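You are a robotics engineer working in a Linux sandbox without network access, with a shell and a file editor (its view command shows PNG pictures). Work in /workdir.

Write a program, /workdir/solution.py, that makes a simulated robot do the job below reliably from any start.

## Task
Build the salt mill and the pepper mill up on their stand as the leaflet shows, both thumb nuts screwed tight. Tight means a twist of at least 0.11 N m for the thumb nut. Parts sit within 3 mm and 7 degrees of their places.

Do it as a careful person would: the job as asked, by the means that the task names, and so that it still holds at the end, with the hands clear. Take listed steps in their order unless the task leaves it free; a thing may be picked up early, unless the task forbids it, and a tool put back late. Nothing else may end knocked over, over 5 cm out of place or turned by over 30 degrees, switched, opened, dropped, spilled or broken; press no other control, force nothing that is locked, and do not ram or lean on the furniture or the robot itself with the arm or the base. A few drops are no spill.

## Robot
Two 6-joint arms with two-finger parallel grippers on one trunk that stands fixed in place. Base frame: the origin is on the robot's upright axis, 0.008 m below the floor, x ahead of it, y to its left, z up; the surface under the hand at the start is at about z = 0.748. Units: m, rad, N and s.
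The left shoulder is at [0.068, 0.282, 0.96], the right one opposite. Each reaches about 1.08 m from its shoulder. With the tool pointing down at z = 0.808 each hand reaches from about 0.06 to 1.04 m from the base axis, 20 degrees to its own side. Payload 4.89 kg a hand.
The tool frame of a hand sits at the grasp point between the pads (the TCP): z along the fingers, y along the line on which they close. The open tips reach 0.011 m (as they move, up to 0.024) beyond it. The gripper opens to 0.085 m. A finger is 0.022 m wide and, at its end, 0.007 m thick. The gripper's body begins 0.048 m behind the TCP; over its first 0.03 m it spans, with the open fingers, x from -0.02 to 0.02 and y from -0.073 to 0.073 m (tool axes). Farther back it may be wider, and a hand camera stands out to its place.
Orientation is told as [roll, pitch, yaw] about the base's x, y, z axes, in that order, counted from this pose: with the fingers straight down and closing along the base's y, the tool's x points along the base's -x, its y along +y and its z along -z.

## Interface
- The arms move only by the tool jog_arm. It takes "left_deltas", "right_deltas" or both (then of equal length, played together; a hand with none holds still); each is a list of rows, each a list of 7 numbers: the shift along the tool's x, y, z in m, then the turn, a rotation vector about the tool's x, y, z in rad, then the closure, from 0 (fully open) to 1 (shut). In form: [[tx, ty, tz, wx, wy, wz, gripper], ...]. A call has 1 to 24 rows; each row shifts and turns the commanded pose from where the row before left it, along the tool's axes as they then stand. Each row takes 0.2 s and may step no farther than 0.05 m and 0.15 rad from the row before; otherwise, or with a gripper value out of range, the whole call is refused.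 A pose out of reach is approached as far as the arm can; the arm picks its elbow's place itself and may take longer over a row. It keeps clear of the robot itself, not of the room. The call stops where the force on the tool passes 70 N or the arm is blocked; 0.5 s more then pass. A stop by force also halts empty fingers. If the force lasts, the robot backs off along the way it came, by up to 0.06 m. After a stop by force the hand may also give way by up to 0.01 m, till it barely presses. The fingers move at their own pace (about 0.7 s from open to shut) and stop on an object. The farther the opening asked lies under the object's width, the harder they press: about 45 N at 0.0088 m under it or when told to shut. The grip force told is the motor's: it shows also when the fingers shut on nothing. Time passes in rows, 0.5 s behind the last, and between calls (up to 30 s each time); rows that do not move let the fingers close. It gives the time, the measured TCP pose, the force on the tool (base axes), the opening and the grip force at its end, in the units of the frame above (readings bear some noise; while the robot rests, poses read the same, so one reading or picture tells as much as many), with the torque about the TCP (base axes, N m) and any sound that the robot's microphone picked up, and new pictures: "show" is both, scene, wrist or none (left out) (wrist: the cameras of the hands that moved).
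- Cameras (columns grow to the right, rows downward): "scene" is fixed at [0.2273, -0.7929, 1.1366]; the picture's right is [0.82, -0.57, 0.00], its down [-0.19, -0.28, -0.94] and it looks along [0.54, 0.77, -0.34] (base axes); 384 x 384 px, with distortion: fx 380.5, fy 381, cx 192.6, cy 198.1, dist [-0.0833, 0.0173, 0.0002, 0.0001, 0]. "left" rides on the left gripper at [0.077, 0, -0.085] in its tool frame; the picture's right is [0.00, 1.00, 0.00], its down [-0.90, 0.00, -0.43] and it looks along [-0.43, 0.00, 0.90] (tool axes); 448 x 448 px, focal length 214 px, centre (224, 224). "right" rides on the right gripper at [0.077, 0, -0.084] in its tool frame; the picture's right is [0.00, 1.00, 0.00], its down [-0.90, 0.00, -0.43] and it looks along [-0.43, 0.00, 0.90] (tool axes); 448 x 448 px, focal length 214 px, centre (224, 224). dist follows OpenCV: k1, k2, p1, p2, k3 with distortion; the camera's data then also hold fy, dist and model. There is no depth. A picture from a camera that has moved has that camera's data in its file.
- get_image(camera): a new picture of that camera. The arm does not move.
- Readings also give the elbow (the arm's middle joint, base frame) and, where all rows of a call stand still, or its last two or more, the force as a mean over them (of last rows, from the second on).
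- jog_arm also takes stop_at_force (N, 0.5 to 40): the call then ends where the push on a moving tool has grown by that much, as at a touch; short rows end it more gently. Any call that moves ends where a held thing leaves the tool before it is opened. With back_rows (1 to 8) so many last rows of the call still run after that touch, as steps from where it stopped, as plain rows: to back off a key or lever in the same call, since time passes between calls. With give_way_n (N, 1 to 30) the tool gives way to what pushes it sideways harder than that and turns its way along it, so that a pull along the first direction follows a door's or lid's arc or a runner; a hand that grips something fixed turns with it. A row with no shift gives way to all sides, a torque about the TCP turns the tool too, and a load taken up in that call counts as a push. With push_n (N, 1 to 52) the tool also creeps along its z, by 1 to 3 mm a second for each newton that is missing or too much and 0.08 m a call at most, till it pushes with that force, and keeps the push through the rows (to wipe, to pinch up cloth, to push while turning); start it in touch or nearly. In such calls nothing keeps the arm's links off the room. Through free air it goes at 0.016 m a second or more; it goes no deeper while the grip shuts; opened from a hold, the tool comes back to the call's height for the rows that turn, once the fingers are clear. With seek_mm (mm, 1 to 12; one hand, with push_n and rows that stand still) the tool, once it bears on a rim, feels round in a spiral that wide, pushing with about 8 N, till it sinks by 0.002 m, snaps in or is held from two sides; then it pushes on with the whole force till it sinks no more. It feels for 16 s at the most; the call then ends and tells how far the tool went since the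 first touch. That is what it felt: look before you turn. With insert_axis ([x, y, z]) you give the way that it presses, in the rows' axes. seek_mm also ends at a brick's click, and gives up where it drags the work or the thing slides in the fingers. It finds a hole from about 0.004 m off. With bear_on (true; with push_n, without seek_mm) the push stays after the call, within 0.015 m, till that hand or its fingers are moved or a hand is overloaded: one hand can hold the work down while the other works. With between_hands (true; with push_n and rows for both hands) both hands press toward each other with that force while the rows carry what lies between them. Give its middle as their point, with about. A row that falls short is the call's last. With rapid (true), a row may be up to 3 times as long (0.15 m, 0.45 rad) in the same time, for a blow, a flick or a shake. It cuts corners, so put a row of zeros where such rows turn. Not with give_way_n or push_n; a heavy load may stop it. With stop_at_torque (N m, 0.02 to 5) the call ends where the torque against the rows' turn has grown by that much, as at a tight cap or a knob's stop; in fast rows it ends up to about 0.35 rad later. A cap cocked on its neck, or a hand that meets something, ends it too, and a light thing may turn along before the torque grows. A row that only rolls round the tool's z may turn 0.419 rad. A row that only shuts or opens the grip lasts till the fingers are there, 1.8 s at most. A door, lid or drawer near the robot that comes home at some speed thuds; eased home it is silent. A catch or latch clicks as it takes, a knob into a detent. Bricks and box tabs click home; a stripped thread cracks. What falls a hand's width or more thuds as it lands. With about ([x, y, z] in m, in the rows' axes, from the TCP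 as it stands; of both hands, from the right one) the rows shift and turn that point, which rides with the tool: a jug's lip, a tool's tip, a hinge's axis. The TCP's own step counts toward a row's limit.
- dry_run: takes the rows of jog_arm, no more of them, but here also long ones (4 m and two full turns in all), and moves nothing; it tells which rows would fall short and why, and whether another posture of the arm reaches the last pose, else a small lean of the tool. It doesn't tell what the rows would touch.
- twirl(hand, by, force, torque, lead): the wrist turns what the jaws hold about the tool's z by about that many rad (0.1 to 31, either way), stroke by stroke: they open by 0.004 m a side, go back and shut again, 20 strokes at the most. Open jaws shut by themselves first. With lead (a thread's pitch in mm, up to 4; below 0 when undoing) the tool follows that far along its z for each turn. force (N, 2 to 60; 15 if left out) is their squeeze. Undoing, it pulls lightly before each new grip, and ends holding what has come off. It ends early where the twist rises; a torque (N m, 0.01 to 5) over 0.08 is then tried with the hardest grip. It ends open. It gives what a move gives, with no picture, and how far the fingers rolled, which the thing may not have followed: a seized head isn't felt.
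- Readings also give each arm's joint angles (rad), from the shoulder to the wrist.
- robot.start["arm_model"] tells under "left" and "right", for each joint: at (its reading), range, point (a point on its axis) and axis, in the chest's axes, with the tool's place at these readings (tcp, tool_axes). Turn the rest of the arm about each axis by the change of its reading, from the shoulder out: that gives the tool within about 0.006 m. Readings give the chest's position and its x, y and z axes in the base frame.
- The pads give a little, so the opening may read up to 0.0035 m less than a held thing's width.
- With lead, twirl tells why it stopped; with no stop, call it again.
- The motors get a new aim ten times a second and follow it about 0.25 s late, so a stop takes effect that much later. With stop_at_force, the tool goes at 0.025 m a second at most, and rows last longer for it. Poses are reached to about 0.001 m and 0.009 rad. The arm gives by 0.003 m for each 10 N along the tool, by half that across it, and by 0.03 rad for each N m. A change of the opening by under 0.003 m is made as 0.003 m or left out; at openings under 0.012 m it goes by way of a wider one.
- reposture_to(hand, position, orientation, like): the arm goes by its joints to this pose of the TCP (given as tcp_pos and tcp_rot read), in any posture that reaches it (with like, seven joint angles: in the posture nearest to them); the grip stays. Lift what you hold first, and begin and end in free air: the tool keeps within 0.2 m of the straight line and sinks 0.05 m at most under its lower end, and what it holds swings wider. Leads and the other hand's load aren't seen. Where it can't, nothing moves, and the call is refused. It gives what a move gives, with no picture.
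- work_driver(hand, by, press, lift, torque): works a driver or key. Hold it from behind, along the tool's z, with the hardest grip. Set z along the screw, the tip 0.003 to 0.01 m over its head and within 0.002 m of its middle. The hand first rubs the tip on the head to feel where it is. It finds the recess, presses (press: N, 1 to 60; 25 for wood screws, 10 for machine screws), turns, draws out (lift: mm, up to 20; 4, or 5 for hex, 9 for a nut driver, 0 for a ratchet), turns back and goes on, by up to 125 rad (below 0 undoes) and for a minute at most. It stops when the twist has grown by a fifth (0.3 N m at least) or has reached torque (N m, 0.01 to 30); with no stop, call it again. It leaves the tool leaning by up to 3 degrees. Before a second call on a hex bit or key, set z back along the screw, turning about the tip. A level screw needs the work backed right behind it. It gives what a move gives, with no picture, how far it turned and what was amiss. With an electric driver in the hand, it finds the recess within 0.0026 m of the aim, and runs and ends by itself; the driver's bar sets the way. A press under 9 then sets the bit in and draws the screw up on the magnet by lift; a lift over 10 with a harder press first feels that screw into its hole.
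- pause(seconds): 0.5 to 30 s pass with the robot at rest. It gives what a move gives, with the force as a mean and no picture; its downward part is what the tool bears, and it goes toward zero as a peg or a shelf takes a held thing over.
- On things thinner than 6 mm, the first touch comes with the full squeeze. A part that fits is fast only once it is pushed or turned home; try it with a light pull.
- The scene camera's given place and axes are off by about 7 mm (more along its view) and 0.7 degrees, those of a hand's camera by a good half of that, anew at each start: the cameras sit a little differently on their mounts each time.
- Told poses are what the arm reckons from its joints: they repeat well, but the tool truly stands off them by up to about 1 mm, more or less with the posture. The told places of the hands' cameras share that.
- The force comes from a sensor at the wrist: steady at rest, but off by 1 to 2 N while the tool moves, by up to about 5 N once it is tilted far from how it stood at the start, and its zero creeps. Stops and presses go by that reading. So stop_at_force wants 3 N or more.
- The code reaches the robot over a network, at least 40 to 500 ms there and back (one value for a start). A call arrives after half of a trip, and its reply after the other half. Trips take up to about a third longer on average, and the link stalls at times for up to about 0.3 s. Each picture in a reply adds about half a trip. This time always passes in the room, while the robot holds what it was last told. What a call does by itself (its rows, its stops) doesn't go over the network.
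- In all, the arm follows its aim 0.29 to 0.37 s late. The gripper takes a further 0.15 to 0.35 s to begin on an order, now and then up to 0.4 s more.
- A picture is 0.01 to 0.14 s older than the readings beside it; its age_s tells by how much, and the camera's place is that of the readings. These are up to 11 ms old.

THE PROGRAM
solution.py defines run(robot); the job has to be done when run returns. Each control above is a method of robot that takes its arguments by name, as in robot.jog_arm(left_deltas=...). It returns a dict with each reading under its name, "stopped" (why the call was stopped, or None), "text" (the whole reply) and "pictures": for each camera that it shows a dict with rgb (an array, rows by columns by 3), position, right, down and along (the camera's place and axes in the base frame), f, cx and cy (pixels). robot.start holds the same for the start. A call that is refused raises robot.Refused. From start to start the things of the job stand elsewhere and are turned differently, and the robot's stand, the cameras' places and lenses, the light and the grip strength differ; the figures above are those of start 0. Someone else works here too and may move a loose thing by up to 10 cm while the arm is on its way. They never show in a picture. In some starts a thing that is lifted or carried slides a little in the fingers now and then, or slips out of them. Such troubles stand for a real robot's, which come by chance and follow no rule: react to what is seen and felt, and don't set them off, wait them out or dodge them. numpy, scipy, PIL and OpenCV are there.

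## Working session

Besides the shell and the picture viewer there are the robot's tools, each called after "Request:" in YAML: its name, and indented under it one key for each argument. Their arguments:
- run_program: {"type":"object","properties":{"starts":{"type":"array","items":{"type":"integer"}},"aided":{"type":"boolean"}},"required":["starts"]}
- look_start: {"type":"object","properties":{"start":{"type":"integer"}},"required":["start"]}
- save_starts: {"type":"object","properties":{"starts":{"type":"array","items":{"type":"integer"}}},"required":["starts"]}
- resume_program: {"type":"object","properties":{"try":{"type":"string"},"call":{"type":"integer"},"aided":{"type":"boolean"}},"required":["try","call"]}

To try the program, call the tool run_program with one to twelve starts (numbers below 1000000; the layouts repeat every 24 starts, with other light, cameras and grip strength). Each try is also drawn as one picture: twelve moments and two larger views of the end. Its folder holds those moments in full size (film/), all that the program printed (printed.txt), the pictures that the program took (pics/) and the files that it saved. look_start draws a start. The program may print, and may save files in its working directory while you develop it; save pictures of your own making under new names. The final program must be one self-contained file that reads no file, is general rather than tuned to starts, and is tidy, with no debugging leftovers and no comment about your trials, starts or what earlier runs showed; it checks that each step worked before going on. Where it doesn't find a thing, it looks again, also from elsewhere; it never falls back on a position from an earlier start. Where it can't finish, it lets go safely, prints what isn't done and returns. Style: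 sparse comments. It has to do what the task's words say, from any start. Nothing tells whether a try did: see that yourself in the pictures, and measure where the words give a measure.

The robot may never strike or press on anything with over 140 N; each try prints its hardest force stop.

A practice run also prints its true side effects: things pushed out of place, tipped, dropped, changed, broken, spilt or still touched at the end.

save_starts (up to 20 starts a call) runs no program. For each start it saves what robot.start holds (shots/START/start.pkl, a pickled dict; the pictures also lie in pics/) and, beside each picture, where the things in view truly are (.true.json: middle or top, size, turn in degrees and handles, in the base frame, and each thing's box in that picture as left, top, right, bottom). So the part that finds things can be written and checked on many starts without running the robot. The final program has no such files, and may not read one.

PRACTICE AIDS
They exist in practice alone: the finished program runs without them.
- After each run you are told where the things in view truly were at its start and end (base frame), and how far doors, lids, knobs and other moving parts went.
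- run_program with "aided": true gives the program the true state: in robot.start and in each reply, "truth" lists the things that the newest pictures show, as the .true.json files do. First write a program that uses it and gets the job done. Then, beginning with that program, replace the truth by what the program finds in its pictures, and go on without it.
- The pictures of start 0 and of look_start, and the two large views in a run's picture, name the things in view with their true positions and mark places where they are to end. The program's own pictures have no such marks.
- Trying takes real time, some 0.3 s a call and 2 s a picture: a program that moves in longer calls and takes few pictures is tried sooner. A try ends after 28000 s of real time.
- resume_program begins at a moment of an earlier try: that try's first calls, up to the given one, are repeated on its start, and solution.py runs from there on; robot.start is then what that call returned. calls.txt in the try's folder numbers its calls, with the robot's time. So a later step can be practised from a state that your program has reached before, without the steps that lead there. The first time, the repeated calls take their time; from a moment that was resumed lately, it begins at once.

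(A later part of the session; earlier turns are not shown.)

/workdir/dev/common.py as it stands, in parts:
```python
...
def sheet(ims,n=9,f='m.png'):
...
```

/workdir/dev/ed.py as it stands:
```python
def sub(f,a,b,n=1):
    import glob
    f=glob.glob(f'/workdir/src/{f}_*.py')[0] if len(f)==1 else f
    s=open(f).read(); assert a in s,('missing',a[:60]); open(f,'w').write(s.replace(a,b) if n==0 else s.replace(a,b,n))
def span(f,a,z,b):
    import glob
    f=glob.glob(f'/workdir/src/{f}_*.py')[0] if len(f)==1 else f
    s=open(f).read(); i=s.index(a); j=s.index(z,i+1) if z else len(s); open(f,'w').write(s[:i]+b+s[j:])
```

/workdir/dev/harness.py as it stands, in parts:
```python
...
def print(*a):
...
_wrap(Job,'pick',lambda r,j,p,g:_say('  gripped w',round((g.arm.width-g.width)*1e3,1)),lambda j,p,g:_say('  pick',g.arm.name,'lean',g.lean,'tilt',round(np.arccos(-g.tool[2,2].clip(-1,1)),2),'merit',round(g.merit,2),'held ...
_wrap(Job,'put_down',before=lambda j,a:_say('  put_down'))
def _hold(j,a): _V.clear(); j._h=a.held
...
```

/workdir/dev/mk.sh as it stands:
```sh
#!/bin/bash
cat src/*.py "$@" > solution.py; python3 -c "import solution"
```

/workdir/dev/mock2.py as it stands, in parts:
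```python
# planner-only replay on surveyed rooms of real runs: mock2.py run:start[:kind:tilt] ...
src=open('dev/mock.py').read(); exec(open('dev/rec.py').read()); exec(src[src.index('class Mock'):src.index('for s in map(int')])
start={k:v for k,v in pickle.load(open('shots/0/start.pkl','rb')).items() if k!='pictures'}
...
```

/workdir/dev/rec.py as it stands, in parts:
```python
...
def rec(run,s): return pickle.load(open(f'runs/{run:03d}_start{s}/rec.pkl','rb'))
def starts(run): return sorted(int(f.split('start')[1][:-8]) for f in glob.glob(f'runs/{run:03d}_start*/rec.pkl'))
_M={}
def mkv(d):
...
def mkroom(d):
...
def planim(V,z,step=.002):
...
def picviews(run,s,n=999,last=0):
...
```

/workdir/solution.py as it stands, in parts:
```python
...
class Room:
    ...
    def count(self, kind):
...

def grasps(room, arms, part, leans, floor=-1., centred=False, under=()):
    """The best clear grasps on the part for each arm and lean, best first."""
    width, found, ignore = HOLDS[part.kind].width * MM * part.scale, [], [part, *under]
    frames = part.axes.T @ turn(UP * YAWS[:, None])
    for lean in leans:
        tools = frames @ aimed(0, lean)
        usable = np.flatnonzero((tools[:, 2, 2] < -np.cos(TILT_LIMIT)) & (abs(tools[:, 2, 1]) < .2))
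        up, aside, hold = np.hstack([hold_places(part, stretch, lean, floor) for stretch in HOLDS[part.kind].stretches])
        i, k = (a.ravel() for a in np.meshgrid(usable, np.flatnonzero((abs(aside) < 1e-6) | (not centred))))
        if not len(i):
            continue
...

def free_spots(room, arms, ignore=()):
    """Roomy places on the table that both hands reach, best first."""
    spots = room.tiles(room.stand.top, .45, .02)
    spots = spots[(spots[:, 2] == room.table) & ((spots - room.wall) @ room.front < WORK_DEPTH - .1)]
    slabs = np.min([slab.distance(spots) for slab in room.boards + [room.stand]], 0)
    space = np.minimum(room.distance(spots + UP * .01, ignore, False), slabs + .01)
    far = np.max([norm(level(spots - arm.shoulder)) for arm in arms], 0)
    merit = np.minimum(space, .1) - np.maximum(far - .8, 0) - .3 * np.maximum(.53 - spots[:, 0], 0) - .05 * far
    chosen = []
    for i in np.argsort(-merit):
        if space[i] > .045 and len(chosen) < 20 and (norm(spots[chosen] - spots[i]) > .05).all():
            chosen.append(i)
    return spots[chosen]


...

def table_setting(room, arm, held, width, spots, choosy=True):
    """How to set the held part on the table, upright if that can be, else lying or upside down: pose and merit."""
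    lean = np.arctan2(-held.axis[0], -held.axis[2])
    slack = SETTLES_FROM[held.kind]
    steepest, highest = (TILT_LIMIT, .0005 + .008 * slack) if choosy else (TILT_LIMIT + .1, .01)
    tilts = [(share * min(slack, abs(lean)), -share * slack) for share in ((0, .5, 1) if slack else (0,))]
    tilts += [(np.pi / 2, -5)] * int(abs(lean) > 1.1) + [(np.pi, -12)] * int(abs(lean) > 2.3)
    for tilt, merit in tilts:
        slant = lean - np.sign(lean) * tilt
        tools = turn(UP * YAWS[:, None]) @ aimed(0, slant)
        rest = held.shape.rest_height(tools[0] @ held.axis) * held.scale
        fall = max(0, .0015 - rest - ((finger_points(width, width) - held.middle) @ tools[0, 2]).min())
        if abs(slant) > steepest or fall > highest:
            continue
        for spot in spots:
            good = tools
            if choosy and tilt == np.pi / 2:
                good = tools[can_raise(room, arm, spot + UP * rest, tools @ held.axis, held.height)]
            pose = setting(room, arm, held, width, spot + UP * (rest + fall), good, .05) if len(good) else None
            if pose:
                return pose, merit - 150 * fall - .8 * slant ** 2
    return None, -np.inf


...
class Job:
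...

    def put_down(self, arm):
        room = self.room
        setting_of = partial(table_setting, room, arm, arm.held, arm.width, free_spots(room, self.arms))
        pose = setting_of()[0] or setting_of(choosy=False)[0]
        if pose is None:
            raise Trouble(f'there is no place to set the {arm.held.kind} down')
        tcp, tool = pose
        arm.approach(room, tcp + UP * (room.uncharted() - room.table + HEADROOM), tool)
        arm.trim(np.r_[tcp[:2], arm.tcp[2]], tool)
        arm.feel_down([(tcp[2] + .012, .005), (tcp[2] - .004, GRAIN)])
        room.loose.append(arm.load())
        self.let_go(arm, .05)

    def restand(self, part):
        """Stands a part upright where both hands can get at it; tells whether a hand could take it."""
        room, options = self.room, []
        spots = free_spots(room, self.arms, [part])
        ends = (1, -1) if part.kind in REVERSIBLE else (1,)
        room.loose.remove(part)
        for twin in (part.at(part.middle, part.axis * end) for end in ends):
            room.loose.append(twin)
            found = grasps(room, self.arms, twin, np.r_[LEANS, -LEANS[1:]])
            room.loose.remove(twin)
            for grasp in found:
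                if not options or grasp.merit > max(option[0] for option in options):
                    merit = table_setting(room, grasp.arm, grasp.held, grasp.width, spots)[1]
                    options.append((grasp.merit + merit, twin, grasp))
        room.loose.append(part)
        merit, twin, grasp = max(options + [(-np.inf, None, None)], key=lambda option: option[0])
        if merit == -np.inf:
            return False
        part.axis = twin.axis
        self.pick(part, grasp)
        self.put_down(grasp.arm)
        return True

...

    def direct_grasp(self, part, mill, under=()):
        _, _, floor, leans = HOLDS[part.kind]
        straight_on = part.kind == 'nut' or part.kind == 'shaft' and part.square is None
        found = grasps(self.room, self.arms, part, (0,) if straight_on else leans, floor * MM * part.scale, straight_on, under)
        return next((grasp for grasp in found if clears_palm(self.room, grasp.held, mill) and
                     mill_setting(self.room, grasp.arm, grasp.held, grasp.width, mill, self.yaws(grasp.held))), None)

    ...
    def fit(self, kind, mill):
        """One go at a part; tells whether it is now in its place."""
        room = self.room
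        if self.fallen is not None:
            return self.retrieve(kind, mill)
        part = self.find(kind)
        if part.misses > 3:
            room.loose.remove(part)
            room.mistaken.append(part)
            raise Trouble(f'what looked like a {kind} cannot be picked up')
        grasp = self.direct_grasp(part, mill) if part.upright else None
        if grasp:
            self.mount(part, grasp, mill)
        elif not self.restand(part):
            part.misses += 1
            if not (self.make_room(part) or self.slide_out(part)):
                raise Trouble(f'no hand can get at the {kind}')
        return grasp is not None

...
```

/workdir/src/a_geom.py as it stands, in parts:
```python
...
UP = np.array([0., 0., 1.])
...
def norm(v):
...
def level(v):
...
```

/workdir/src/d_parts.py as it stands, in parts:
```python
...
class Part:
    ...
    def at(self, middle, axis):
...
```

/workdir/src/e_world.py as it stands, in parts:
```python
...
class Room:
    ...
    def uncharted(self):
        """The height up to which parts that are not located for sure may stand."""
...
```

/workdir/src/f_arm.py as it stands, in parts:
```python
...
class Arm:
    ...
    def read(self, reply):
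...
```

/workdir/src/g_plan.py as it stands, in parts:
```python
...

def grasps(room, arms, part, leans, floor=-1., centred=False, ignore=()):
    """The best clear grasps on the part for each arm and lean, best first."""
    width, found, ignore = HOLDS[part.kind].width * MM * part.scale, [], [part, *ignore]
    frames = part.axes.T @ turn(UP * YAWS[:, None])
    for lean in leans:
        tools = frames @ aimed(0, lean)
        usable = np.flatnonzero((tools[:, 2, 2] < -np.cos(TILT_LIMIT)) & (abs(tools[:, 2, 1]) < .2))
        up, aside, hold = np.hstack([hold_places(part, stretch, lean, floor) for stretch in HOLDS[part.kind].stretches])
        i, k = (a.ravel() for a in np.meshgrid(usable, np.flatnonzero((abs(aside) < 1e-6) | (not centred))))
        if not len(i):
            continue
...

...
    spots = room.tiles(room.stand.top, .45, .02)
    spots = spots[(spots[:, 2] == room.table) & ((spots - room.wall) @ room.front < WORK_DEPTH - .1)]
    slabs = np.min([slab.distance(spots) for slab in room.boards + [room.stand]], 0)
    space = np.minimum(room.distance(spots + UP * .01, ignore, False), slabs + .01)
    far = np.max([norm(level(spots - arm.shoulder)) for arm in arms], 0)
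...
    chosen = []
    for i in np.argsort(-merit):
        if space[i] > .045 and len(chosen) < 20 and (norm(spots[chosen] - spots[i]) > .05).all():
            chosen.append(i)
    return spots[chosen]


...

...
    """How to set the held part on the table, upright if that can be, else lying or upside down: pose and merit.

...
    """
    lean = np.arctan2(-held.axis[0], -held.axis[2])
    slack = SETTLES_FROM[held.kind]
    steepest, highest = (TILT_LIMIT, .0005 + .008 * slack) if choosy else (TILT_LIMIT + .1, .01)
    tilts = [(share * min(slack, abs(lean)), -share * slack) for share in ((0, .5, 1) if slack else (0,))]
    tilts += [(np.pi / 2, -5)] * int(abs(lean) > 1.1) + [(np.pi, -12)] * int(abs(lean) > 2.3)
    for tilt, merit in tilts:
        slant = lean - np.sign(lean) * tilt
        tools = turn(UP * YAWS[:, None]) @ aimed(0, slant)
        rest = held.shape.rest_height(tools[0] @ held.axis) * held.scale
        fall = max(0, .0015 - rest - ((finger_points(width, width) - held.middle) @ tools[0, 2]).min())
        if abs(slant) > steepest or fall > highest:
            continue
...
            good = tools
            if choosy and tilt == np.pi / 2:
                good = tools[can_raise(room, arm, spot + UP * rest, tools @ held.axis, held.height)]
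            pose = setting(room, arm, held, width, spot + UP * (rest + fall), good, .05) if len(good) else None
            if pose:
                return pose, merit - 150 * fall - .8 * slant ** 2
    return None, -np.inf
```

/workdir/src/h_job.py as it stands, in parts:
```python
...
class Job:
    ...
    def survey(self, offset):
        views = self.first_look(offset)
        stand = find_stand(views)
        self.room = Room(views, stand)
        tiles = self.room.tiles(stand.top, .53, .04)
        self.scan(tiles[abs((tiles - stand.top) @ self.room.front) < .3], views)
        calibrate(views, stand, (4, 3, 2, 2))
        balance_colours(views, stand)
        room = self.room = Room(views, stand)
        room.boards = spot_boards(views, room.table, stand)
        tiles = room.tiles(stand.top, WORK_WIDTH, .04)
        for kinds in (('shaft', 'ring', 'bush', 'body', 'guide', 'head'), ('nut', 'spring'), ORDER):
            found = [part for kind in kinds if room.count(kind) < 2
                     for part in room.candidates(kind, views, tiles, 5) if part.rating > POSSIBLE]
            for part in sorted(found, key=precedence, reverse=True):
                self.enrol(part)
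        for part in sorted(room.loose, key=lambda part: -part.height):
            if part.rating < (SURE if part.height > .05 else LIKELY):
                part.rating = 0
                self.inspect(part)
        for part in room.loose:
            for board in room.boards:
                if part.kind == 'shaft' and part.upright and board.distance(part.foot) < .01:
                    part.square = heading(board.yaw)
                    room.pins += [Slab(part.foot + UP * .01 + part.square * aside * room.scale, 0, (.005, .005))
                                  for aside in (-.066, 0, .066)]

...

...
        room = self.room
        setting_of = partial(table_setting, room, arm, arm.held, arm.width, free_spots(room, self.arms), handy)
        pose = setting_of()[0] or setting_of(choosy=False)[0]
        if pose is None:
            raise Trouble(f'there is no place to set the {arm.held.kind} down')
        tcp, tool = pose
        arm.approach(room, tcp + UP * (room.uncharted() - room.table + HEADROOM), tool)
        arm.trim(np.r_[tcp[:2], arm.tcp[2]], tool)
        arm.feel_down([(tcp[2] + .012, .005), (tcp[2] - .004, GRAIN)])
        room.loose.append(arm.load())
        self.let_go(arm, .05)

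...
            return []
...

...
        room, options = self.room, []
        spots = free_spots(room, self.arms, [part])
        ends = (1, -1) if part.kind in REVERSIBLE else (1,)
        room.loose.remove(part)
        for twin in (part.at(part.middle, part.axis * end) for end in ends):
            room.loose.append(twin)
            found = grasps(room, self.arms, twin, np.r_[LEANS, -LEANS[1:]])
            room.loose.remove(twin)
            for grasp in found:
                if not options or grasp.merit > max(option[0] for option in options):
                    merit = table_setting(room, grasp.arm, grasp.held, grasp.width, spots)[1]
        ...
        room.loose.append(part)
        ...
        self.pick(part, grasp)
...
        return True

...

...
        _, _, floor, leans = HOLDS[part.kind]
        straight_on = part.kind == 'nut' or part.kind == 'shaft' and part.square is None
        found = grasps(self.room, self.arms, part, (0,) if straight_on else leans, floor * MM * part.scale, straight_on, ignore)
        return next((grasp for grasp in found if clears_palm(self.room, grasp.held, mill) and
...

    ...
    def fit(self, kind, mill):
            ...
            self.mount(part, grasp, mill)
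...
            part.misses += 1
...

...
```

```bash
cd /workdir && export OMP_NUM_THREADS=1; PYTHONPATH=dev python3 - <<'EOF'
from ed import *
sub('g','''def free_spots(room, arms, ignore=()):
    """Roomy places on the table that both hands reach, best first."""''','''def free_spots(room, arms, ignore=(), near=None):
    """Roomy places on the table, best first: near the given point, or else where both hands reach."""''')
sub('g','''    merit = np.minimum(space, .1) - np.maximum(far - .8, 0) - .3 * np.maximum(.53 - spots[:, 0], 0) - .05 * far
''','''    remoteness = np.maximum(far - .8, 0) + .05 * far if near is None else .3 * norm(level(spots - near))
    merit = np.minimum(space, .1 if near is None else .07) - .3 * np.maximum(.53 - spots[:, 0], 0) - remoteness
''')
sub('g','''def table_setting(room, arm, held, width, spots, choosy=True):
    """How to set the held part on the table, upright if that can be, else lying or upside down: pose and merit."""''','''def table_setting(room, arm, held, width, spots, handy=(), choosy=True):
    """How to set the held part on the table, upright if that can be, else lying or upside down: pose and merit.

    The handy spots come before the others, but only serve for an upright part.
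    """''')
sub('g','''        for spot in spots:
            good = tools''','''        for spot in [*handy, *spots] if tilt < np.pi / 2 else spots:
            good = tools''')
sub('h','''    def put_down(self, arm):''','''    def put_down(self, arm, handy=()):''')
sub('h','''arm.width, free_spots(room, self.arms))''','''arm.width, free_spots(room, self.arms), handy)''')
sub('h','''    def restand(self, part):
        """Stands a part upright where both hands can get at it; tells whether a hand could take it."""''','''    def handy_spots(self, part, mill):
        """Free places close to a tilted part from which, once upright, it can go straight on the mill."""
        if part.upright or self.room.uncharted() > self.room.table:
            return []
        return [spot for spot in free_spots(self.room, self.arms, [part], part.middle)[:6]
                if self.direct_grasp(part.at(spot + UP * part.height / 2, UP), mill, [part])]

    def restand(self, part, handy=()):
        """Stands a part upright on a free place; tells whether a hand could take it."""''')
sub('h','''        self.put_down(grasp.arm)
''','''        self.put_down(grasp.arm, handy)
''')
sub('h','''        elif not self.restand(part):''','''        elif not self.restand(part, self.handy_spots(part, mill)):''')
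sub('h','def direct_grasp(self, part, mill, under=()):','def direct_grasp(self, part, mill, ignore=()):')
sub('h','straight_on, under)','straight_on, ignore)')
sub('g','centred=False, under=()):','centred=False, ignore=()):')
sub('g','[part, *under]','[part, *ignore]')
EOF
A="17:27 18:28 18:30 18:31 18:32 18:47 18:34 17:35"; B="18:41 19:51 19:63 21:78 22:92 18:38 19:66 17:37"
(timeout 560 python3 dev/mock2.py $A > /tmp/m1.txt 2>&1 & timeout 560 python3 dev/mock2.py $B > /tmp/m2.txt 2>&1; wait); cat /tmp/m1.txt /tmp/m2.txt | uniq
```

```text
17:27 25 821 57 side0.74 bod90L1.7>56^21 bod90L-0.8>6^13 gui31R0>3^8 hea16R0>5^6
18:28 25 752 45 side0.79 gui11L0.2>10^8 hea28R0.2>11^6 hea25L0>22^7
18:30 22 770 37 side0.74 gui42R-0.35>4^6 hea16R0>3^7
18:31 24 814 52 side0.75 hea18R0>4^6 hea27L-0.2>5^6 nut180L2.2>22^6 nut90L-1.2>2^6
18:32 23 704 44 side0.75 bod90L-1.7>50^8 bod90L0.8>6^13
18:47 25 751 46 side0.73 bod90R-2>50^10 bod90R0.8>6^13 hea21L-0.2>5^6
18:34 25 825 58 side0.75 bod90L-1.7>36^11 bod90L0.8>6^13 hea15L0>5^6 nut130L2>29^24 nut90L-1.2>2^6
17:35 26 790 52 side0.74 bod90L1.7>38^14 bod90L-0.8>5^12 bod90R0.95>7^13 gui42L-0.35>4^6
18:41 23 714 40 side0.73 bod90R-2>36^12 bod90R-0.8>6^12
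19:51 25 779 59 side0.74 bod90L1.7>52^17 bod90L-0.8>6^13 gui29R0>5^6 hea16R0>4^6
19:63 23 696 41 side0.69 bod90R1.7>47^11 bod90R-0.8>5^12
21:78 23 763 36 side0.73 gui37R-0.2>4^6 hea18R0.2>3^6
22:92 23 799 44 side0.74 gui42L-0.35>12^8 hea15L0>2^6 nut180R-2.55>53^17 nut90R-1.2>2^6
18:38 22 726 31 side0.76 gui34R-0.2>4^6 hea20R0>3^6
salt spring: a spring was not found
FAIL the spring of the salt mill could not be fitted
19:66 25 220 6 side0.78 
17:37 24 723 56 side0.72 bod90L2>30^9 bod90L-0.8>7^12 hea19L0>5^6
```

```bash
cd /workdir && export OMP_NUM_THREADS=1; cat > dev/plans.py <<'EOF'
exec(open('dev/rec.py').read())
ims=[]; seen=set()
for run in (30,27,24,23):
  for s in starts(run):
    if s%24 in seen: continue
    seen.add(s%24); R=rec(run,s); r=[r for r in R if r[0]=='candidates'][0]; V=[mkv(x) for x in r[2]]; room=mkroom(r[4]); del R
    P,im=planim(V,room.table,.005); c=(room.stand.top-P.origin)[:2]/P.step
    cv2.circle(im,tuple(np.int32(c)),int(.45/P.step),(0,255,0),1)
    im=cv2.getRectSubPix(im,(160,270),(float(c[0]),float(c[1]))); im=np.ascontiguousarray(im.transpose(1,0,2)[::-1,::-1]); cv2.putText(im,str(s),(3,14),0,.5,(0,255,255)); ims.append(im); _M.clear()
sheet(ims,5); print(len(ims))
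EOF
python3 dev/plans.py
```

```text
24
```

View /workdir/m.png

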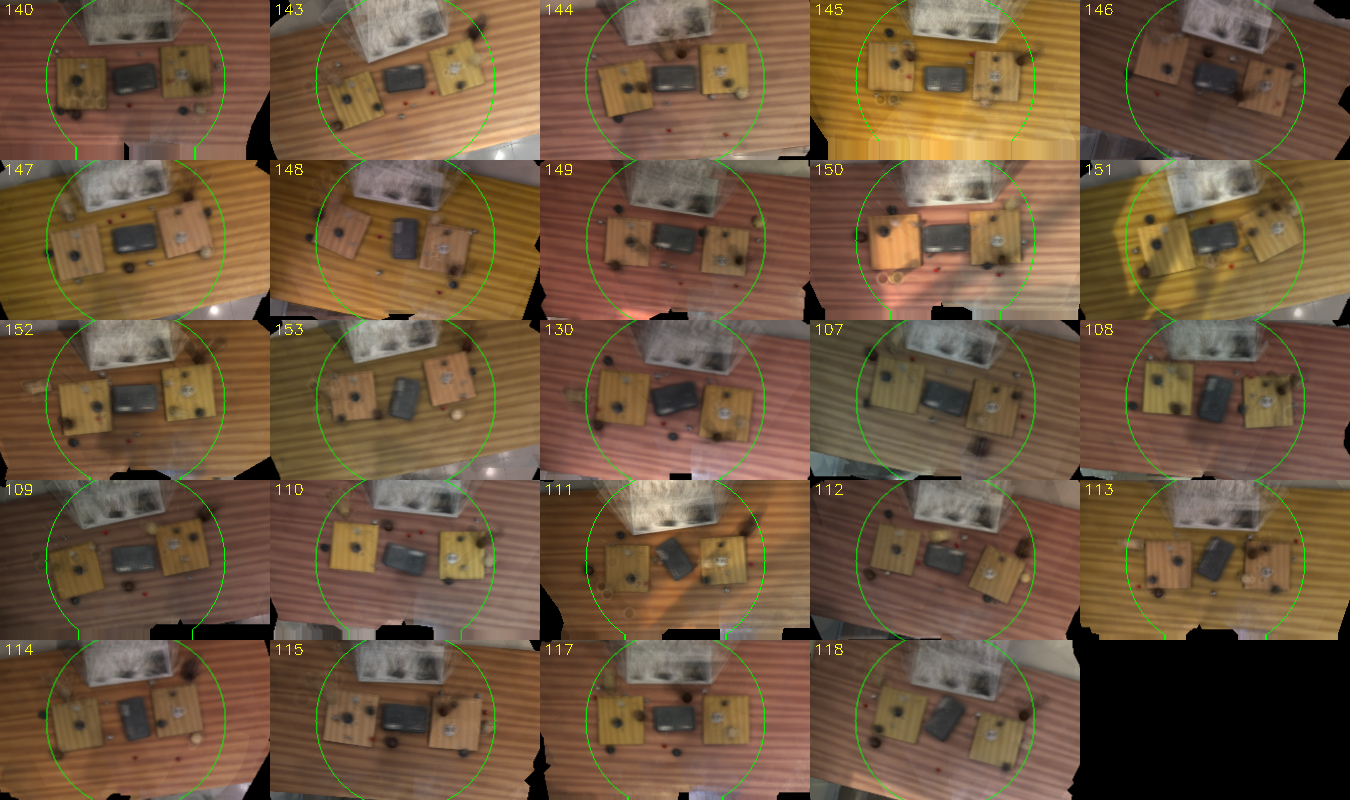

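```bash
cd /workdir && sed -i "s/_wrap(Job,'put_down',before=lambda j,a:_say('  put_down'))/_wrap(Job,'put_down',lambda r,j,a,*x:_say('  set at',a.tcp*1e3),lambda j,a,h=():_say('  put_down handy',len(h)))/" dev/harness.py && grep -c "put_down handy" dev/harness.py && cp -r src bak/src031 && dev/mk.sh dev/harness.py
```

```text
1
```

Request:
run_program:
  starts: [154,155,157,158,164,167,169,171,172,174,175,177]

```text
start 154: the program ran to its end; ended at 1509 s after 564 calls; force stops 0; side effects: none; picture: runs/031_start154/film.png
truly, at the start (base frame, m): slate mill stand middle [0.689, -0.035, 0.751], turned -76.0 degrees; white burr shaft middle [0.781, 0.205, 0.824], turned -97.0 degrees; white burr ring middle [0.616, -0.276, 0.76], turned -97.0 degrees; coil spring middle [0.812, 0.011, 0.748], turned 158.0 degrees; red bush middle [0.637, 0.343, 0.755], turned -63.0 degrees; pale mill body middle [0.699, 0.436, 0.762], turned -97.0 degrees; black shaft guide middle [0.879, 0.295, 0.744], turned -134.0 degrees; pale mill head middle [0.572, -0.361, 0.768], turned 51.0 degrees; grey burr shaft middle [0.706, -0.288, 0.824], turned -97.0 degrees; grey burr ring middle [0.647, 0.249, 0.76], turned -87.0 degrees; coil spring middle [0.78, -0.205, 0.748], turned -42.0 degrees; red bush middle [0.569, 0.023, 0.742], turned 99.0 degrees; dark mill body middle [0.501, -0.244, 0.796], turned 153.0 degrees; black shaft guide middle [0.505, -0.024, 0.744], turned 0.0 degrees; dark mill head middle [0.56, 0.347, 0.762], turned 74.0 degrees; thumb nut middle [0.8, 0.05, 0.749], turned -81.0 degrees
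truly, at the end (base frame, m): slate mill stand middle [0.689, -0.035, 0.751], turned -76.0 degrees; pale mill body middle [0.676, 0.019, 0.808], turned 60.0 degrees; pale mill head middle [0.676, 0.019, 0.873], turned 80.0 degrees; dark mill body middle [0.703, -0.089, 0.808], turned 145.0 degrees; dark mill head middle [0.703, -0.087, 0.873], turned 43.0 degrees; thumb nut middle [0.703, -0.088, 0.902], turned 10.0 degrees; thumb nut middle [0.676, 0.019, 0.902], turned 155.0 degrees; right mill board middle [0.62, -0.289, 0.748], turned -97.0 degrees
649 pepper body: the body slipped out of the fingers
1176 pepper nut: the nut slipped out of the fingers
1509 Both mills are built and their nuts are tight.

start 155: the program ran to its end; ended at 1316 s after 491 calls; force stops 0; side effects: none; picture: runs/031_start155/film.png
truly, at the start (base frame, m): slate mill stand middle [0.705, -0.056, 0.756], turned -108.0 degrees; white burr shaft middle [0.855, 0.155, 0.826], turned -102.0 degrees; white burr ring middle [0.66, -0.284, 0.765], turned -102.0 degrees; coil spring middle [0.797, 0.112, 0.766], turned 16.0 degrees; red bush middle [0.906, 0.106, 0.748], turned 84.0 degrees; pale mill body middle [0.985, 0.188, 0.766], turned 73.0 degrees; black shaft guide middle [0.682, 0.33, 0.757], turned -49.0 degrees; pale mill head middle [0.602, -0.227, 0.772], turned 91.0 degrees; grey burr shaft middle [0.746, -0.304, 0.826], turned -102.0 degrees; grey burr ring middle [0.813, 0.232, 0.765], turned -9.0 degrees; coil spring middle [0.844, -0.069, 0.753], turned -146.0 degrees; red bush middle [0.619, -0.446, 0.748], turned 102.0 degrees; dark mill body middle [0.467, -0.236, 0.766], turned -108.0 degrees; black shaft guide middle [0.717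, -0.404, 0.762], turned 44.0 degrees; dark mill head middle [0.922, 0.304, 0.76], turned 72.0 degrees; thumb nut middle [0.599, 0.006, 0.751], turned -170.0 degrees
truly, at the end (base frame, m): slate mill stand middle [0.705, -0.056, 0.756], turned -108.0 degrees; white burr ring middle [0.721, -0.006, 0.772], turned 157.0 degrees; pale mill body middle [0.722, -0.006, 0.811], turned 21.0 degrees; pale mill head middle [0.722, -0.005, 0.874], turned 87.0 degrees; grey burr shaft middle [0.688, -0.106, 0.834], turned -114.0 degrees; dark mill body middle [0.688, -0.106, 0.811], turned -133.0 degrees; dark mill head middle [0.688, -0.106, 0.874], turned 57.0 degrees; thumb nut middle [0.721, -0.005, 0.902], turned 84.0 degrees; thumb nut middle [0.688, -0.106, 0.902], turned -58.0 degrees
1316 Both mills are built and their nuts are tight.

start 157: the program ran to its end; ended at 1240 s after 478 calls; force stops 0; side effects: none; picture: runs/031_start157/film.png
truly, at the start (base frame, m): slate mill stand middle [0.648, 0.226, 0.762], turned -85.0 degrees; white burr shaft middle [0.675, 0.526, 0.831], turned -76.0 degrees; white burr ring middle [0.72, 0.036, 0.771], turned -90.0 degrees; coil spring middle [0.757, 0.574, 0.76], turned -159.0 degrees; red bush middle [0.475, 0.175, 0.754], turned -101.0 degrees; pale mill body middle [0.615, 0.607, 0.805], turned 47.0 degrees; black shaft guide middle [0.443, 0.526, 0.756], turned 37.0 degrees; pale mill head middle [0.794, 0.14, 0.773], turned 53.0 degrees; grey burr shaft middle [0.786, 0.018, 0.831], turned -79.0 degrees; grey burr ring middle [0.592, 0.504, 0.771], turned -76.0 degrees; coil spring middle [0.558, -0.045, 0.76], turned -114.0 degrees; red bush middle [0.782, 0.37, 0.754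], turned -37.0 degrees; dark mill body middle [0.874, -0.136, 0.773], turned -137.0 degrees; black shaft guide middle [0.753, -0.065, 0.768], turned -36.0 degrees; dark mill head middle [0.513, 0.255, 0.766], turned -32.0 degrees; thumb nut middle [0.702, 0.425, 0.77], turned 88.0 degrees
truly, at the end (base frame, m): slate mill stand middle [0.648, 0.226, 0.762], turned -85.0 degrees; white burr ring middle [0.644, 0.279, 0.778], turned -75.0 degrees; pale mill body middle [0.645, 0.279, 0.816], turned 16.0 degrees; pale mill head middle [0.644, 0.279, 0.879], turned 20.0 degrees; grey burr ring middle [0.653, 0.175, 0.778], turned -60.0 degrees; dark mill body middle [0.653, 0.174, 0.816], turned 117.0 degrees; dark mill head middle [0.653, 0.175, 0.879], turned -46.0 degrees; thumb nut middle [0.653, 0.174, 0.906], turned -169.0 degrees; thumb nut middle [0.644, 0.279, 0.906], turned -140.0 degrees; left mill board middle [0.594, 0.517, 0.759], turned -76.0 degrees
1240 Both mills are built and their nuts are tight.

start 158: the program ran to its end; ended at 1211 s after 484 calls; force stops 0; side effects: none; picture: runs/031_start158/film.png
truly, at the start (base frame, m): slate mill stand middle [0.653, -0.004, 0.756], turned 73.0 degrees; white burr shaft middle [0.79, 0.232, 0.822], turned -96.0 degrees; white burr ring middle [0.656, -0.237, 0.765], turned 83.0 degrees; coil spring middle [0.618, 0.151, 0.766], turned -162.0 degrees; red bush middle [0.772, -0.024, 0.749], turned -8.0 degrees; pale mill body middle [0.895, 0.299, 0.786], turned 101.0 degrees; black shaft guide middle [0.709, 0.392, 0.751], turned -172.0 degrees; pale mill head middle [0.641, -0.416, 0.767], turned 37.0 degrees; grey burr shaft middle [0.75, -0.276, 0.822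], turned -90.0 degrees; grey burr ring middle [0.708, 0.238, 0.765], turned -96.0 degrees; red bush middle [0.79, -0.085, 0.749], turned 26.0 degrees; dark mill body middle [0.729, -0.376, 0.797], turned -126.0 degrees; black shaft guide middle [0.547, -0.222, 0.757], turned -178.0 degrees; dark mill head middle [0.817, 0.077, 0.76], turned 7.0 degrees; thumb nut middle [0.835, 0.145, 0.752], turned -144.0 degrees; thumb nut middle [0.609, -0.292, 0.764], turned 101.0 degrees
truly, at the end (base frame, m): slate mill stand middle [0.653, -0.004, 0.756], turned 73.0 degrees; pale mill body middle [0.639, -0.053, 0.808], turned 73.0 degrees; pale mill head middle [0.639, -0.052, 0.868], turned 100.0 degrees; dark mill body middle [0.668, 0.043, 0.808], turned -65.0 degrees; dark mill head middle [0.668, 0.044, 0.868], turned 9.0 degrees; thumb nut middle [0.667, 0.044, 0.893], turned 31.0 degrees
1002 pepper nut: the nut is not where it was seen
1211 Both mills are built and their nuts are tight.

start 164: the program ran to its end; ended at 1313 s after 490 calls; force stops 0; side effects: none; picture: runs/031_start164/film.png
truly, at the start (base frame, m): slate mill stand middle [0.636, -0.057, 0.761], turned -80.0 degrees; white burr shaft middle [0.699, 0.199, 0.833], turned -90.0 degrees; white burr ring middle [0.658, -0.286, 0.77], turned -92.0 degrees; coil spring middle [0.76, -0.079, 0.759], turned -109.0 degrees; red bush middle [0.507, -0.029, 0.753], turned 71.0 degrees; pale mill body middle [0.544, 0.185, 0.806], turned 70.0 degrees; black shaft guide middle [0.478, 0.311, 0.762], turned 142.0 degrees; pale mill head middle [0.484, -0.386, 0.766], turned -57.0 degrees; grey burr shaft middle [0.76, -0.293, 0.833], turned -86.0 degrees;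 grey burr ring middle [0.628, 0.229, 0.77], turned 97.0 degrees; coil spring middle [0.712, -0.233, 0.771], turned -164.0 degrees; red bush middle [0.627, -0.227, 0.766], turned -25.0 degrees; dark mill body middle [0.593, -0.367, 0.806], turned 178.0 degrees; black shaft guide middle [0.479, -0.301, 0.755], turned 167.0 degrees; dark mill head middle [0.46, 0.235, 0.771], turned 143.0 degrees; thumb nut middle [0.774, 0.328, 0.757], turned -162.0 degrees
truly, at the end (base frame, m): slate mill stand middle [0.636, -0.057, 0.761], turned -80.0 degrees; pale mill body middle [0.626, -0.004, 0.817], turned 70.0 degrees; pale mill head middle [0.626, -0.003, 0.882], turned -11.0 degrees; dark mill body middle [0.645, -0.11, 0.817], turned -151.0 degrees; dark mill head middle [0.645, -0.11, 0.882], turned 112.0 degrees; thumb nut middle [0.645, -0.111, 0.91], turned 33.0 degrees; thumb nut middle [0.626, -0.003, 0.91], turned -55.0 degrees; left mill board middle [0.615, 0.209, 0.758], turned -90.0 degrees
1313 Both mills are built and their nuts are tight.

start 167: the program ran to its end; ended at 1668 s after 660 calls; force stops 0; side effects: none; picture: runs/031_start167/film.png
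truly, at the start (base frame, m): slate mill stand middle [0.793, 0.057, 0.744], turned 98.0 degrees; white burr shaft middle [0.764, 0.316, 0.81], turned -70.0 degrees; white burr ring middle [0.842, -0.189, 0.752], turned -73.0 degrees; coil spring middle [0.736, 0.233, 0.753], turned -47.0 degrees; red bush middle [0.674, 0.053, 0.736], turned -62.0 degrees; pale mill body middle [0.776, 0.383, 0.785], turned -126.0 degrees; black shaft guide middle [0.654, 0.192, 0.75], turned -68.0 degrees; pale mill head middle [0.876, -0.29, 0.759], turned 73.0 degrees; grey burr shaft middle [0.921, -0.167, 0.81], turned -73.0 degrees; grey burr ring middle [0.693, 0.341, 0.752], turned -106.0 degrees; coil spring middle [0.662, 0.013, 0.741], turned 164.0 degrees; red bush middle [0.728, -0.08, 0.736], turned -56.0 degrees; dark mill body middle [1.028, -0.302, 0.754], turned -127.0 degrees; black shaft guide middle [0.758, -0.215, 0.75], turned 136.0 degrees; dark mill head middle [0.563, 0.386, 0.755], turned 154.0 degrees; thumb nut middle [0.864, 0.385, 0.74], turned 178.0 degrees
truly, at the end (base frame, m): slate mill stand middle [0.793, 0.057, 0.744], turned 98.0 degrees; white burr ring middle [0.801, 0.007, 0.759], turned -57.0 degrees; pale mill body middle [0.801, 0.007, 0.795], turned -139.0 degrees; pale mill head middle [0.8, 0.008, 0.855], turned 89.0 degrees; dark mill body middle [0.786, 0.106, 0.795], turned -93.0 degrees; dark mill head middle [0.786, 0.106, 0.855], turned 112.0 degrees; thumb nut middle [0.787, 0.106, 0.88], turned -26.0 degrees; thumb nut middle [0.8, 0.007, 0.88], turned -130.0 degrees
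178 salt shaft: the shaft slipped out of the fingers
553 pepper ring: the ring is not where it was seen
1668 Both mills are built and their nuts are tight.

start 169: the program ran to its end; ended at 1366 s after 520 calls; force stops 0; side effects: none; picture: runs/031_start169/film.png
truly, at the start (base frame, m): slate mill stand middle [0.608, 0.017, 0.755], turned -92.0 degrees; white burr shaft middle [0.752, 0.271, 0.823], turned -92.0 degrees; white burr ring middle [0.621, -0.229, 0.764], turned -93.0 degrees; coil spring middle [0.53, 0.358, 0.753], turned 76.0 degrees; red bush middle [0.621, 0.195, 0.759], turned 23.0 degrees; pale mill body middle [0.503, 0.279, 0.786], turned -4.0 degrees; black shaft guide middle [0.838, 0.291, 0.749], turned 110.0 degrees; pale mill head middle [0.49, -0.182, 0.766], turned 64.0 degrees; grey burr shaft middle [0.705, -0.235, 0.823], turned -93.0 degrees; grey burr ring middle [0.679, 0.264, 0.764], turned 147.0 degrees; coil spring middle [0.691, -0.103, 0.747], turned -6.0 degrees; red bush middle [0.734, -0.117, 0.747], turned 81.0 degrees; dark mill body middle [0.697, -0.356, 0.797], turned 162.0 degrees; black shaft guide middle [0.555, -0.233, 0.761], turned 79.0 degrees; dark mill head middle [0.718, 0.186, 0.771], turned 57.0 degrees; thumb nut middle [0.783, 0.199, 0.763], turned 64.0 degrees
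truly, at the end (base frame, m): slate mill stand middle [0.608, 0.017, 0.755], turned -92.0 degrees; white burr ring middle [0.61, 0.069, 0.771], turned -62.0 degrees; pale mill body middle [0.61, 0.069, 0.808], turned -19.0 degrees; pale mill head middle [0.61, 0.068, 0.87], turned 92.0 degrees; dark mill body middle [0.606, -0.035, 0.808], turned -165.0 degrees; dark mill head middle [0.606, -0.036, 0.87], turned 29.0 degrees; thumb nut middle [0.606, -0.035, 0.896], turned -112.0 degrees; thumb nut middle [0.61, 0.068, 0.896], turned -140.0 degrees; right mill board middle [0.625, -0.241, 0.752], turned -93.0 degrees
445 salt spring: the fingers closed to 0 mm, which is not the width of the spring
1366 Both mills are built and their nuts are tight.

start 171: the program ran to its end; ended at 1355 s after 554 calls; force stops 0; side effects: none; picture: runs/031_start171/film.png
truly, at the start (base frame, m): slate mill stand middle [0.759, -0.02, 0.753], turned -82.0 degrees; white burr shaft middle [0.776, 0.27, 0.822], turned -79.0 degrees; white burr ring middle [0.764, -0.244, 0.761], turned 69.0 degrees; coil spring middle [0.606, 0.22, 0.762], turned -125.0 degrees; red bush middle [0.848, 0.105, 0.745], turned -162.0 degrees; pale mill body middle [0.897, 0.311, 0.764], turned 108.0 degrees; black shaft guide middle [0.688, 0.407, 0.747], turned -117.0 degrees; pale mill head middle [0.688, -0.367, 0.763], turned 86.0 degrees; grey burr shaft middle [0.886, -0.233, 0.822], turned -76.0 degrees; grey burr ring middle [0.674, 0.276, 0.761], turned -4.0 degrees; coil spring middle [0.91, -0.101, 0.75], turned 53.0 degrees; red bush middle [0.877, 0.038, 0.745], turned 155.0 degrees; dark mill body middle [0.97, -0.286, 0.784], turned -87.0 degrees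; black shaft guide middle [0.887, -0.378, 0.753], turned 97.0 degrees; dark mill head middle [0.617, 0.007, 0.757], turned 171.0 degrees; thumb nut middle [0.551, 0.26, 0.75], turned -80.0 degrees
truly, at the end (base frame, m): slate mill stand middle [0.759, -0.02, 0.753], turned -82.0 degrees; pale mill body middle [0.751, 0.032, 0.807], turned -12.0 degrees; pale mill head middle [0.751, 0.032, 0.87], turned 114.0 degrees; dark mill body middle [0.768, -0.072, 0.807], turned -71.0 degrees; dark mill head middle [0.767, -0.072, 0.87], turned 158.0 degrees; thumb nut middle [0.767, -0.072, 0.897], turned -140.0 degrees; thumb nut middle [0.751, 0.032, 0.897], turned -160.0 degrees
1355 Both mills are built and their nuts are tight.

start 172: the program ran to its end; ended at 1436 s after 476 calls; force stops 0; side effects: none; picture: runs/031_start172/film.png
truly, at the start (base frame, m): slate mill stand middle [0.703, -0.114, 0.76], turned 178.0 degrees; white burr shaft middle [0.819, 0.161, 0.826], turned -114.0 degrees; white burr ring middle [0.653, -0.301, 0.768], turned -101.0 degrees; coil spring middle [0.675, 0.148, 0.769], turned 131.0 degrees; red bush middle [0.717, 0.013, 0.752], turned 78.0 degrees; pale mill body middle [0.887, 0.228, 0.801], turned 172.0 degrees; black shaft guide middle [0.71, 0.358, 0.757], turned 71.0 degrees; pale mill head middle [0.794, -0.26, 0.773], turned 49.0 degrees; grey burr shaft middle [0.734, -0.319, 0.826], turned -101.0 degrees; grey burr ring middle [0.734, 0.214, 0.768], turned 158.0 degrees; coil spring middle [0.627, -0.222, 0.769], turned 148.0 degrees; red bush middle [0.439, -0.285, 0.752], turned 95.0 degrees; dark mill body middle [0.549, -0.356, 0.801], turned 152.0 degrees; black shaft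 guide middle [0.478, -0.356, 0.754], turned 11.0 degrees; dark mill head middle [0.822, 0.309, 0.771], turned -96.0 degrees; thumb nut middle [0.539, 0.014, 0.756], turned 91.0 degrees
truly, at the end (base frame, m): slate mill stand middle [0.703, -0.114, 0.76], turned 178.0 degrees; pale mill body middle [0.755, -0.116, 0.812], turned 172.0 degrees; pale mill head middle [0.754, -0.117, 0.872], turned 105.0 degrees; dark mill body middle [0.653, -0.112, 0.812], turned -176.0 degrees; dark mill head middle [0.653, -0.112, 0.872], turned -127.0 degrees; thumb nut middle [0.754, -0.116, 0.898], turned 14.0 degrees; thumb nut middle [0.653, -0.112, 0.898], turned 140.0 degrees; right mill board middle [0.656, -0.314, 0.757], turned -101.0 degrees
1436 Both mills are built and their nuts are tight.

start 174: the program ran to its end; ended at 1340 s after 479 calls; force stops 0; side effects: none; picture: runs/031_start174/film.png
truly, at the start (base frame, m): slate mill stand middle [0.657, -0.017, 0.761], turned -87.0 degrees; white burr shaft middle [0.732, 0.226, 0.835], turned -87.0 degrees; white burr ring middle [0.647, -0.271, 0.77], turned -164.0 degrees; coil spring middle [0.569, 0.064, 0.758], turned 54.0 degrees; red bush middle [0.504, 0.027, 0.752], turned 33.0 degrees; pale mill body middle [0.468, 0.239, 0.794], turned 64.0 degrees; black shaft guide middle [0.8, 0.245, 0.754], turned 136.0 degrees; pale mill head middle [0.826, -0.337, 0.772], turned 20.0 degrees; grey burr shaft middle [0.755, -0.252, 0.835], turned -87.0 degrees; grey burr ring middle [0.693, 0.283, 0.77], turned 178.0 degrees; coil spring middle [0.711, -0.151, 0.771], turned 90.0 degrees; red bush middle [0.482, -0.286, 0.752], turned -47.0 degrees; dark mill body middle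 [0.553, -0.302, 0.807], turned 85.0 degrees; black shaft guide middle [0.527, -0.226, 0.762], turned -73.0 degrees; dark mill head middle [0.669, 0.399, 0.765], turned -112.0 degrees; thumb nut middle [0.724, 0.121, 0.769], turned -62.0 degrees
truly, at the end (base frame, m): slate mill stand middle [0.657, -0.017, 0.761], turned -87.0 degrees; pale mill body middle [0.654, 0.039, 0.819], turned 50.0 degrees; pale mill head middle [0.654, 0.038, 0.886], turned -11.0 degrees; dark mill body middle [0.66, -0.074, 0.819], turned 102.0 degrees; dark mill head middle [0.659, -0.074, 0.886], turned -155.0 degrees; thumb nut middle [0.66, -0.073, 0.915], turned -5.0 degrees
396 pepper spring: the spring is not where it was seen
1339 Both mills are built and their nuts are tight.

start 175: the program ran to its end; ended at 1341 s after 491 calls; force stops 0; side effects: none; picture: runs/031_start175/film.png
truly, at the start (base frame, m): slate mill stand middle [0.771, -0.005, 0.761], turned -77.0 degrees; white burr shaft middle [0.812, 0.24, 0.833], turned -78.0 degrees; white burr ring middle [0.819, -0.31, 0.77], turned 112.0 degrees; coil spring middle [0.886, 0.113, 0.759], turned 148.0 degrees; red bush middle [0.637, -0.087, 0.753], turned 123.0 degrees; pale mill body middle [0.653, 0.015, 0.793], turned 148.0 degrees; black shaft guide middle [0.866, 0.317, 0.755], turned 140.0 degrees; pale mill head middle [0.906, -0.39, 0.772], turned -57.0 degrees; grey burr shaft middle [0.889, -0.231, 0.833], turned -63.0 degrees; grey burr ring middle [0.742, 0.281, 0.77], turned 25.0 degrees; coil spring middle [0.839, -0.143, 0.771], turned 67.0 degrees; red bush middle [0.86, 0.013, 0.753], turned -97.0 degrees; dark mill body middle [0.929, -0.31, 0.806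], turned -63.0 degrees; black shaft guide middle [0.797, -0.187, 0.768], turned -119.0 degrees; dark mill head middle [0.609, 0.34, 0.775], turned 72.0 degrees; thumb nut middle [0.712, 0.387, 0.757], turned -162.0 degrees
truly, at the end (base frame, m): slate mill stand middle [0.771, -0.005, 0.761], turned -77.0 degrees; white burr ring middle [0.759, 0.048, 0.777], turned -36.0 degrees; pale mill body middle [0.759, 0.048, 0.817], turned 150.0 degrees; pale mill head middle [0.759, 0.047, 0.881], turned -26.0 degrees; dark mill body middle [0.785, -0.057, 0.817], turned -46.0 degrees; dark mill head middle [0.784, -0.057, 0.881], turned 48.0 degrees; thumb nut middle [0.784, -0.058, 0.909], turned 130.0 degrees; thumb nut middle [0.759, 0.047, 0.909], turned 64.0 degrees
1341 Both mills are built and their nuts are tight.

start 177: the program ran to its end; ended at 1287 s after 476 calls; force stops 0; side effects: none; picture: runs/031_start177/film.png
truly, at the start (base frame, m): slate mill stand middle [0.767, 0.01, 0.751], turned 167.0 degrees; white burr shaft middle [0.856, 0.265, 0.816], turned -85.0 degrees; white burr ring middle [0.866, -0.191, 0.759], turned -51.0 degrees; coil spring middle [0.725, 0.381, 0.748], turned 124.0 degrees; red bush middle [0.782, 0.444, 0.743], turned -125.0 degrees; pale mill body middle [0.783, 0.36, 0.791], turned 41.0 degrees; black shaft guide middle [0.666, 0.325, 0.756], turned 7.0 degrees; pale mill head middle [0.689, -0.247, 0.754], turned 143.0 degrees; grey burr shaft middle [0.938, -0.182, 0.816], turned -77.0 degrees; grey burr ring middle [0.776, 0.255, 0.759], turned -85.0 degrees; coil spring middle [0.841, -0.276, 0.76], turned -1.0 degrees; red bush middle [0.722, -0.18, 0.743], turned 50.0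 degrees; dark mill body middle [1.024, -0.3, 0.78], turned -169.0 degrees; black shaft guide middle [0.9, -0.322, 0.751], turned -38.0 degrees; dark mill head middle [0.687, 0.14, 0.761], turned 167.0 degrees; thumb nut middle [0.87, 0.354, 0.758], turned -59.0 degrees
truly, at the end (base frame, m): slate mill stand middle [0.767, 0.01, 0.751], turned 167.0 degrees; pale mill body middle [0.815, -0.001, 0.802], turned 127.0 degrees; pale mill head middle [0.814, -0.002, 0.86], turned 160.0 degrees; dark mill body middle [0.719, 0.022, 0.802], turned -140.0 degrees; dark mill head middle [0.718, 0.022, 0.86], turned 171.0 degrees; thumb nut middle [0.718, 0.021, 0.886], turned 58.0 degrees; thumb nut middle [0.815, -0.002, 0.886], turned -169.0 degrees
1287 Both mills are built and their nuts are tight.
```

```bash
cd /workdir; export OMP_NUM_THREADS=1; for d in runs/031_*; do echo -n "${d#*start}: "; awk '/ FIT /{k=$3} /put_down handy/{printf "%s:%s ",k,$4} /GONE/{printf "GONE "}' $d/log.txt; echo; done; grep -h "twirl.*torque" runs/031_start158/log.txt runs/031_start174/log.txt | cut -c1-200; python3 - <<'EOF'
exec(open('dev/rec.py').read())
ims=[]
for s in (158,174):
    F=sorted(glob.glob(f'runs/031_start{s}/film/*.png')); print([os.path.basename(f) for f in F[-4:]])
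    ims.append(cv2.resize(np.ascontiguousarray(picviews(31,s,last=1)[0].rgb[:,:,::-1]),(320,320)))
    f=[f for f in F if 'scene' in f] or F
    ims.append(cv2.resize(cv2.imread(f[-1])[90:290,110:310],(320,320)))
sheet(ims,4)
EOF
```

```text
154: body:6 body:6 GONE GONE head:6 nut:4 nut:6 nut:6 
155: body:5 body:6 body:6 guide:6 
157: body:6 body:6 head:6 
158: guide:6 head:6 
164: guide:6 head:6 nut:6 nut:6 
167: shaft:4 body:4 body:6 head:6 
169: GONE GONE spring:6 head:6 
171: body:6 body:6 guide:6 head:6 nut:6 
172: guide:6 head:6 head:6 
174: guide:6 head:6 
175: head:6 head:6 nut:6 nut:6 
177: guide:6 head:6 
986   twirl 5.393 the twist at the wrist rose to the torque asked for [0.6388, -0.0526, 0.9141]
1204   twirl 4.957 the twist at the wrist rose to the torque asked for [0.6688, 0.0431, 0.9134]
1134   twirl 5.044 the twist at the wrist rose to the torque asked for [0.6539, 0.039, 0.9338]
1332   twirl 2.531 the twist at the wrist rose to the torque asked for [0.6588, -0.0733, 0.9341]
['08_631s.png', '09_889s.png', '10_1001s.png', '11_1211s.png']
['08_799s.png', '09_942s.png', '10_1156s.png', '11_1340s.png']
```

View /workdir/m.png

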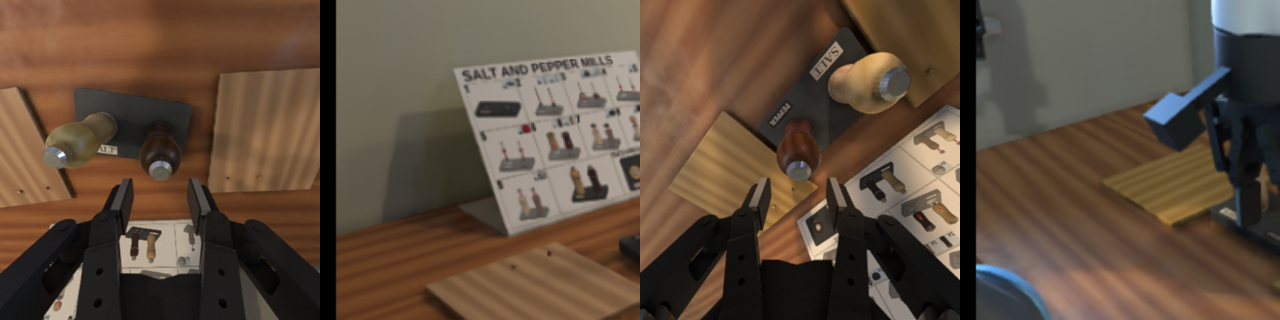

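```bash
cd /workdir && for s in 154 169; do grep -A4 GONE runs/031_start$s/log.txt | cut -c1-120 | head -14; echo; done; dev/mk.sh && md5sum solution.py && wc -l solution.py && cp solution.py bak/solution032.py && sed -n 1,17p solution.py && python3 - <<'EOF'
import ast,re,collections
s=open('/workdir/solution.py').read(); t=ast.parse(s); W=collections.Counter(re.findall(r'\w+',s))
print('unused',[n.name for n in ast.walk(t) if isinstance(n,(ast.FunctionDef,ast.ClassDef)) and W[n.name]<2])
print('unused const',[x.id for n in t.body if isinstance(n,ast.Assign) for x in ast.walk(n.targets[0]) if isinstance(x,ast.Name) and W[x.id]<2])
print('unused args',[(n.name,a.arg) for n in ast.walk(t) if isinstance(n,ast.FunctionDef) for a in n.args.args if a.arg!='self' and not any(isinstance(x,ast.Name) and x.id==a.arg for x in ast.walk(n))])
print('longest',max(map(len,s.split('\n'))),[w for w in('open','pickle','truth','imwrite','imread','_say') if re.search(r'\b'+w+r'\b\s*[(.]',s)],s.count('print('))
EOF
```

```text
593   GONE? body[ 500.3 -243.   795.5] tilt0 r0.00 b-0.18
593   GONE? head[ 571.1 -360.2  767. ] tilt0 r0.00 b1.02
596   examine 2 body[ 519.5 -243.5  795.5] tilt180 r0.10 b0.70 
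608   examine 3 body[ 517.1 -242.9  795.5] tilt0 r0.08 b0.68 
613   examine 2 head[ 571.7 -359.9  767. ] tilt0 r0.95 b1.05 
626   cand body 4 [((596, -260), 1.1), ((524, -265), 0.28), ((553, -248), 0.15), ((557, -197), 0.15)]

227   GONE? head[ 762.8 -179.5  765.7] tilt121 r0.00 b-0.08
227   examine 2 ring[ 620.4 -228.2  763.6] tilt0 r0.94 b0.85 
237   examine 2 head[ 770.  -158.1  750.8] tilt129 r0.53 b0.00 
239   examine 3 head[ 773.4 -151.9  763. ] tilt131 r0.34 b-0.03 
246   examine 4 head[ 762.8 -163.7  768.2] tilt81 r0.31 b-0.00 
--
259   GONE? head[ 703.9 -103.4  762.4] tilt123 r0.00 b-0.18
263   examine 2 head[710.3 -95.8 759. ] tilt0 r0.17 b-0.14 
271   examine 3 head[ 723.3 -106.6  748.4] tilt40 r0.13 b-0.07 
311   cand head 12 [((490, -181), 0.77), ((674, -99), 0.32), ((703, -101), 0.31), ((584, -97), 0.3)]
320   examine 2 head[ 490.3 -182.   766. ] tilt18 r0.97 b0.73 

c6d5fccd75b947dcba727e0716a8fd56  solution.py
1994 solution.py
import copy
from collections import namedtuple
from functools import partial
from itertools import product

import cv2
import numpy as np
from scipy import ndimage
from scipy.spatial.transform import Rotation

MM = 1e-3
UP = np.array([0., 0., 1.])
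YAWS = np.arange(24) * np.pi / 12
HANDS = ('left', 'right')
TOOL_DOWN = np.diag([-1., 1., -1.])


unused []
unused const []
unused args [('edges', 'fine'), ('edges', 'eye'), ('edges', 'fine')]
longest 128 [] 3
```

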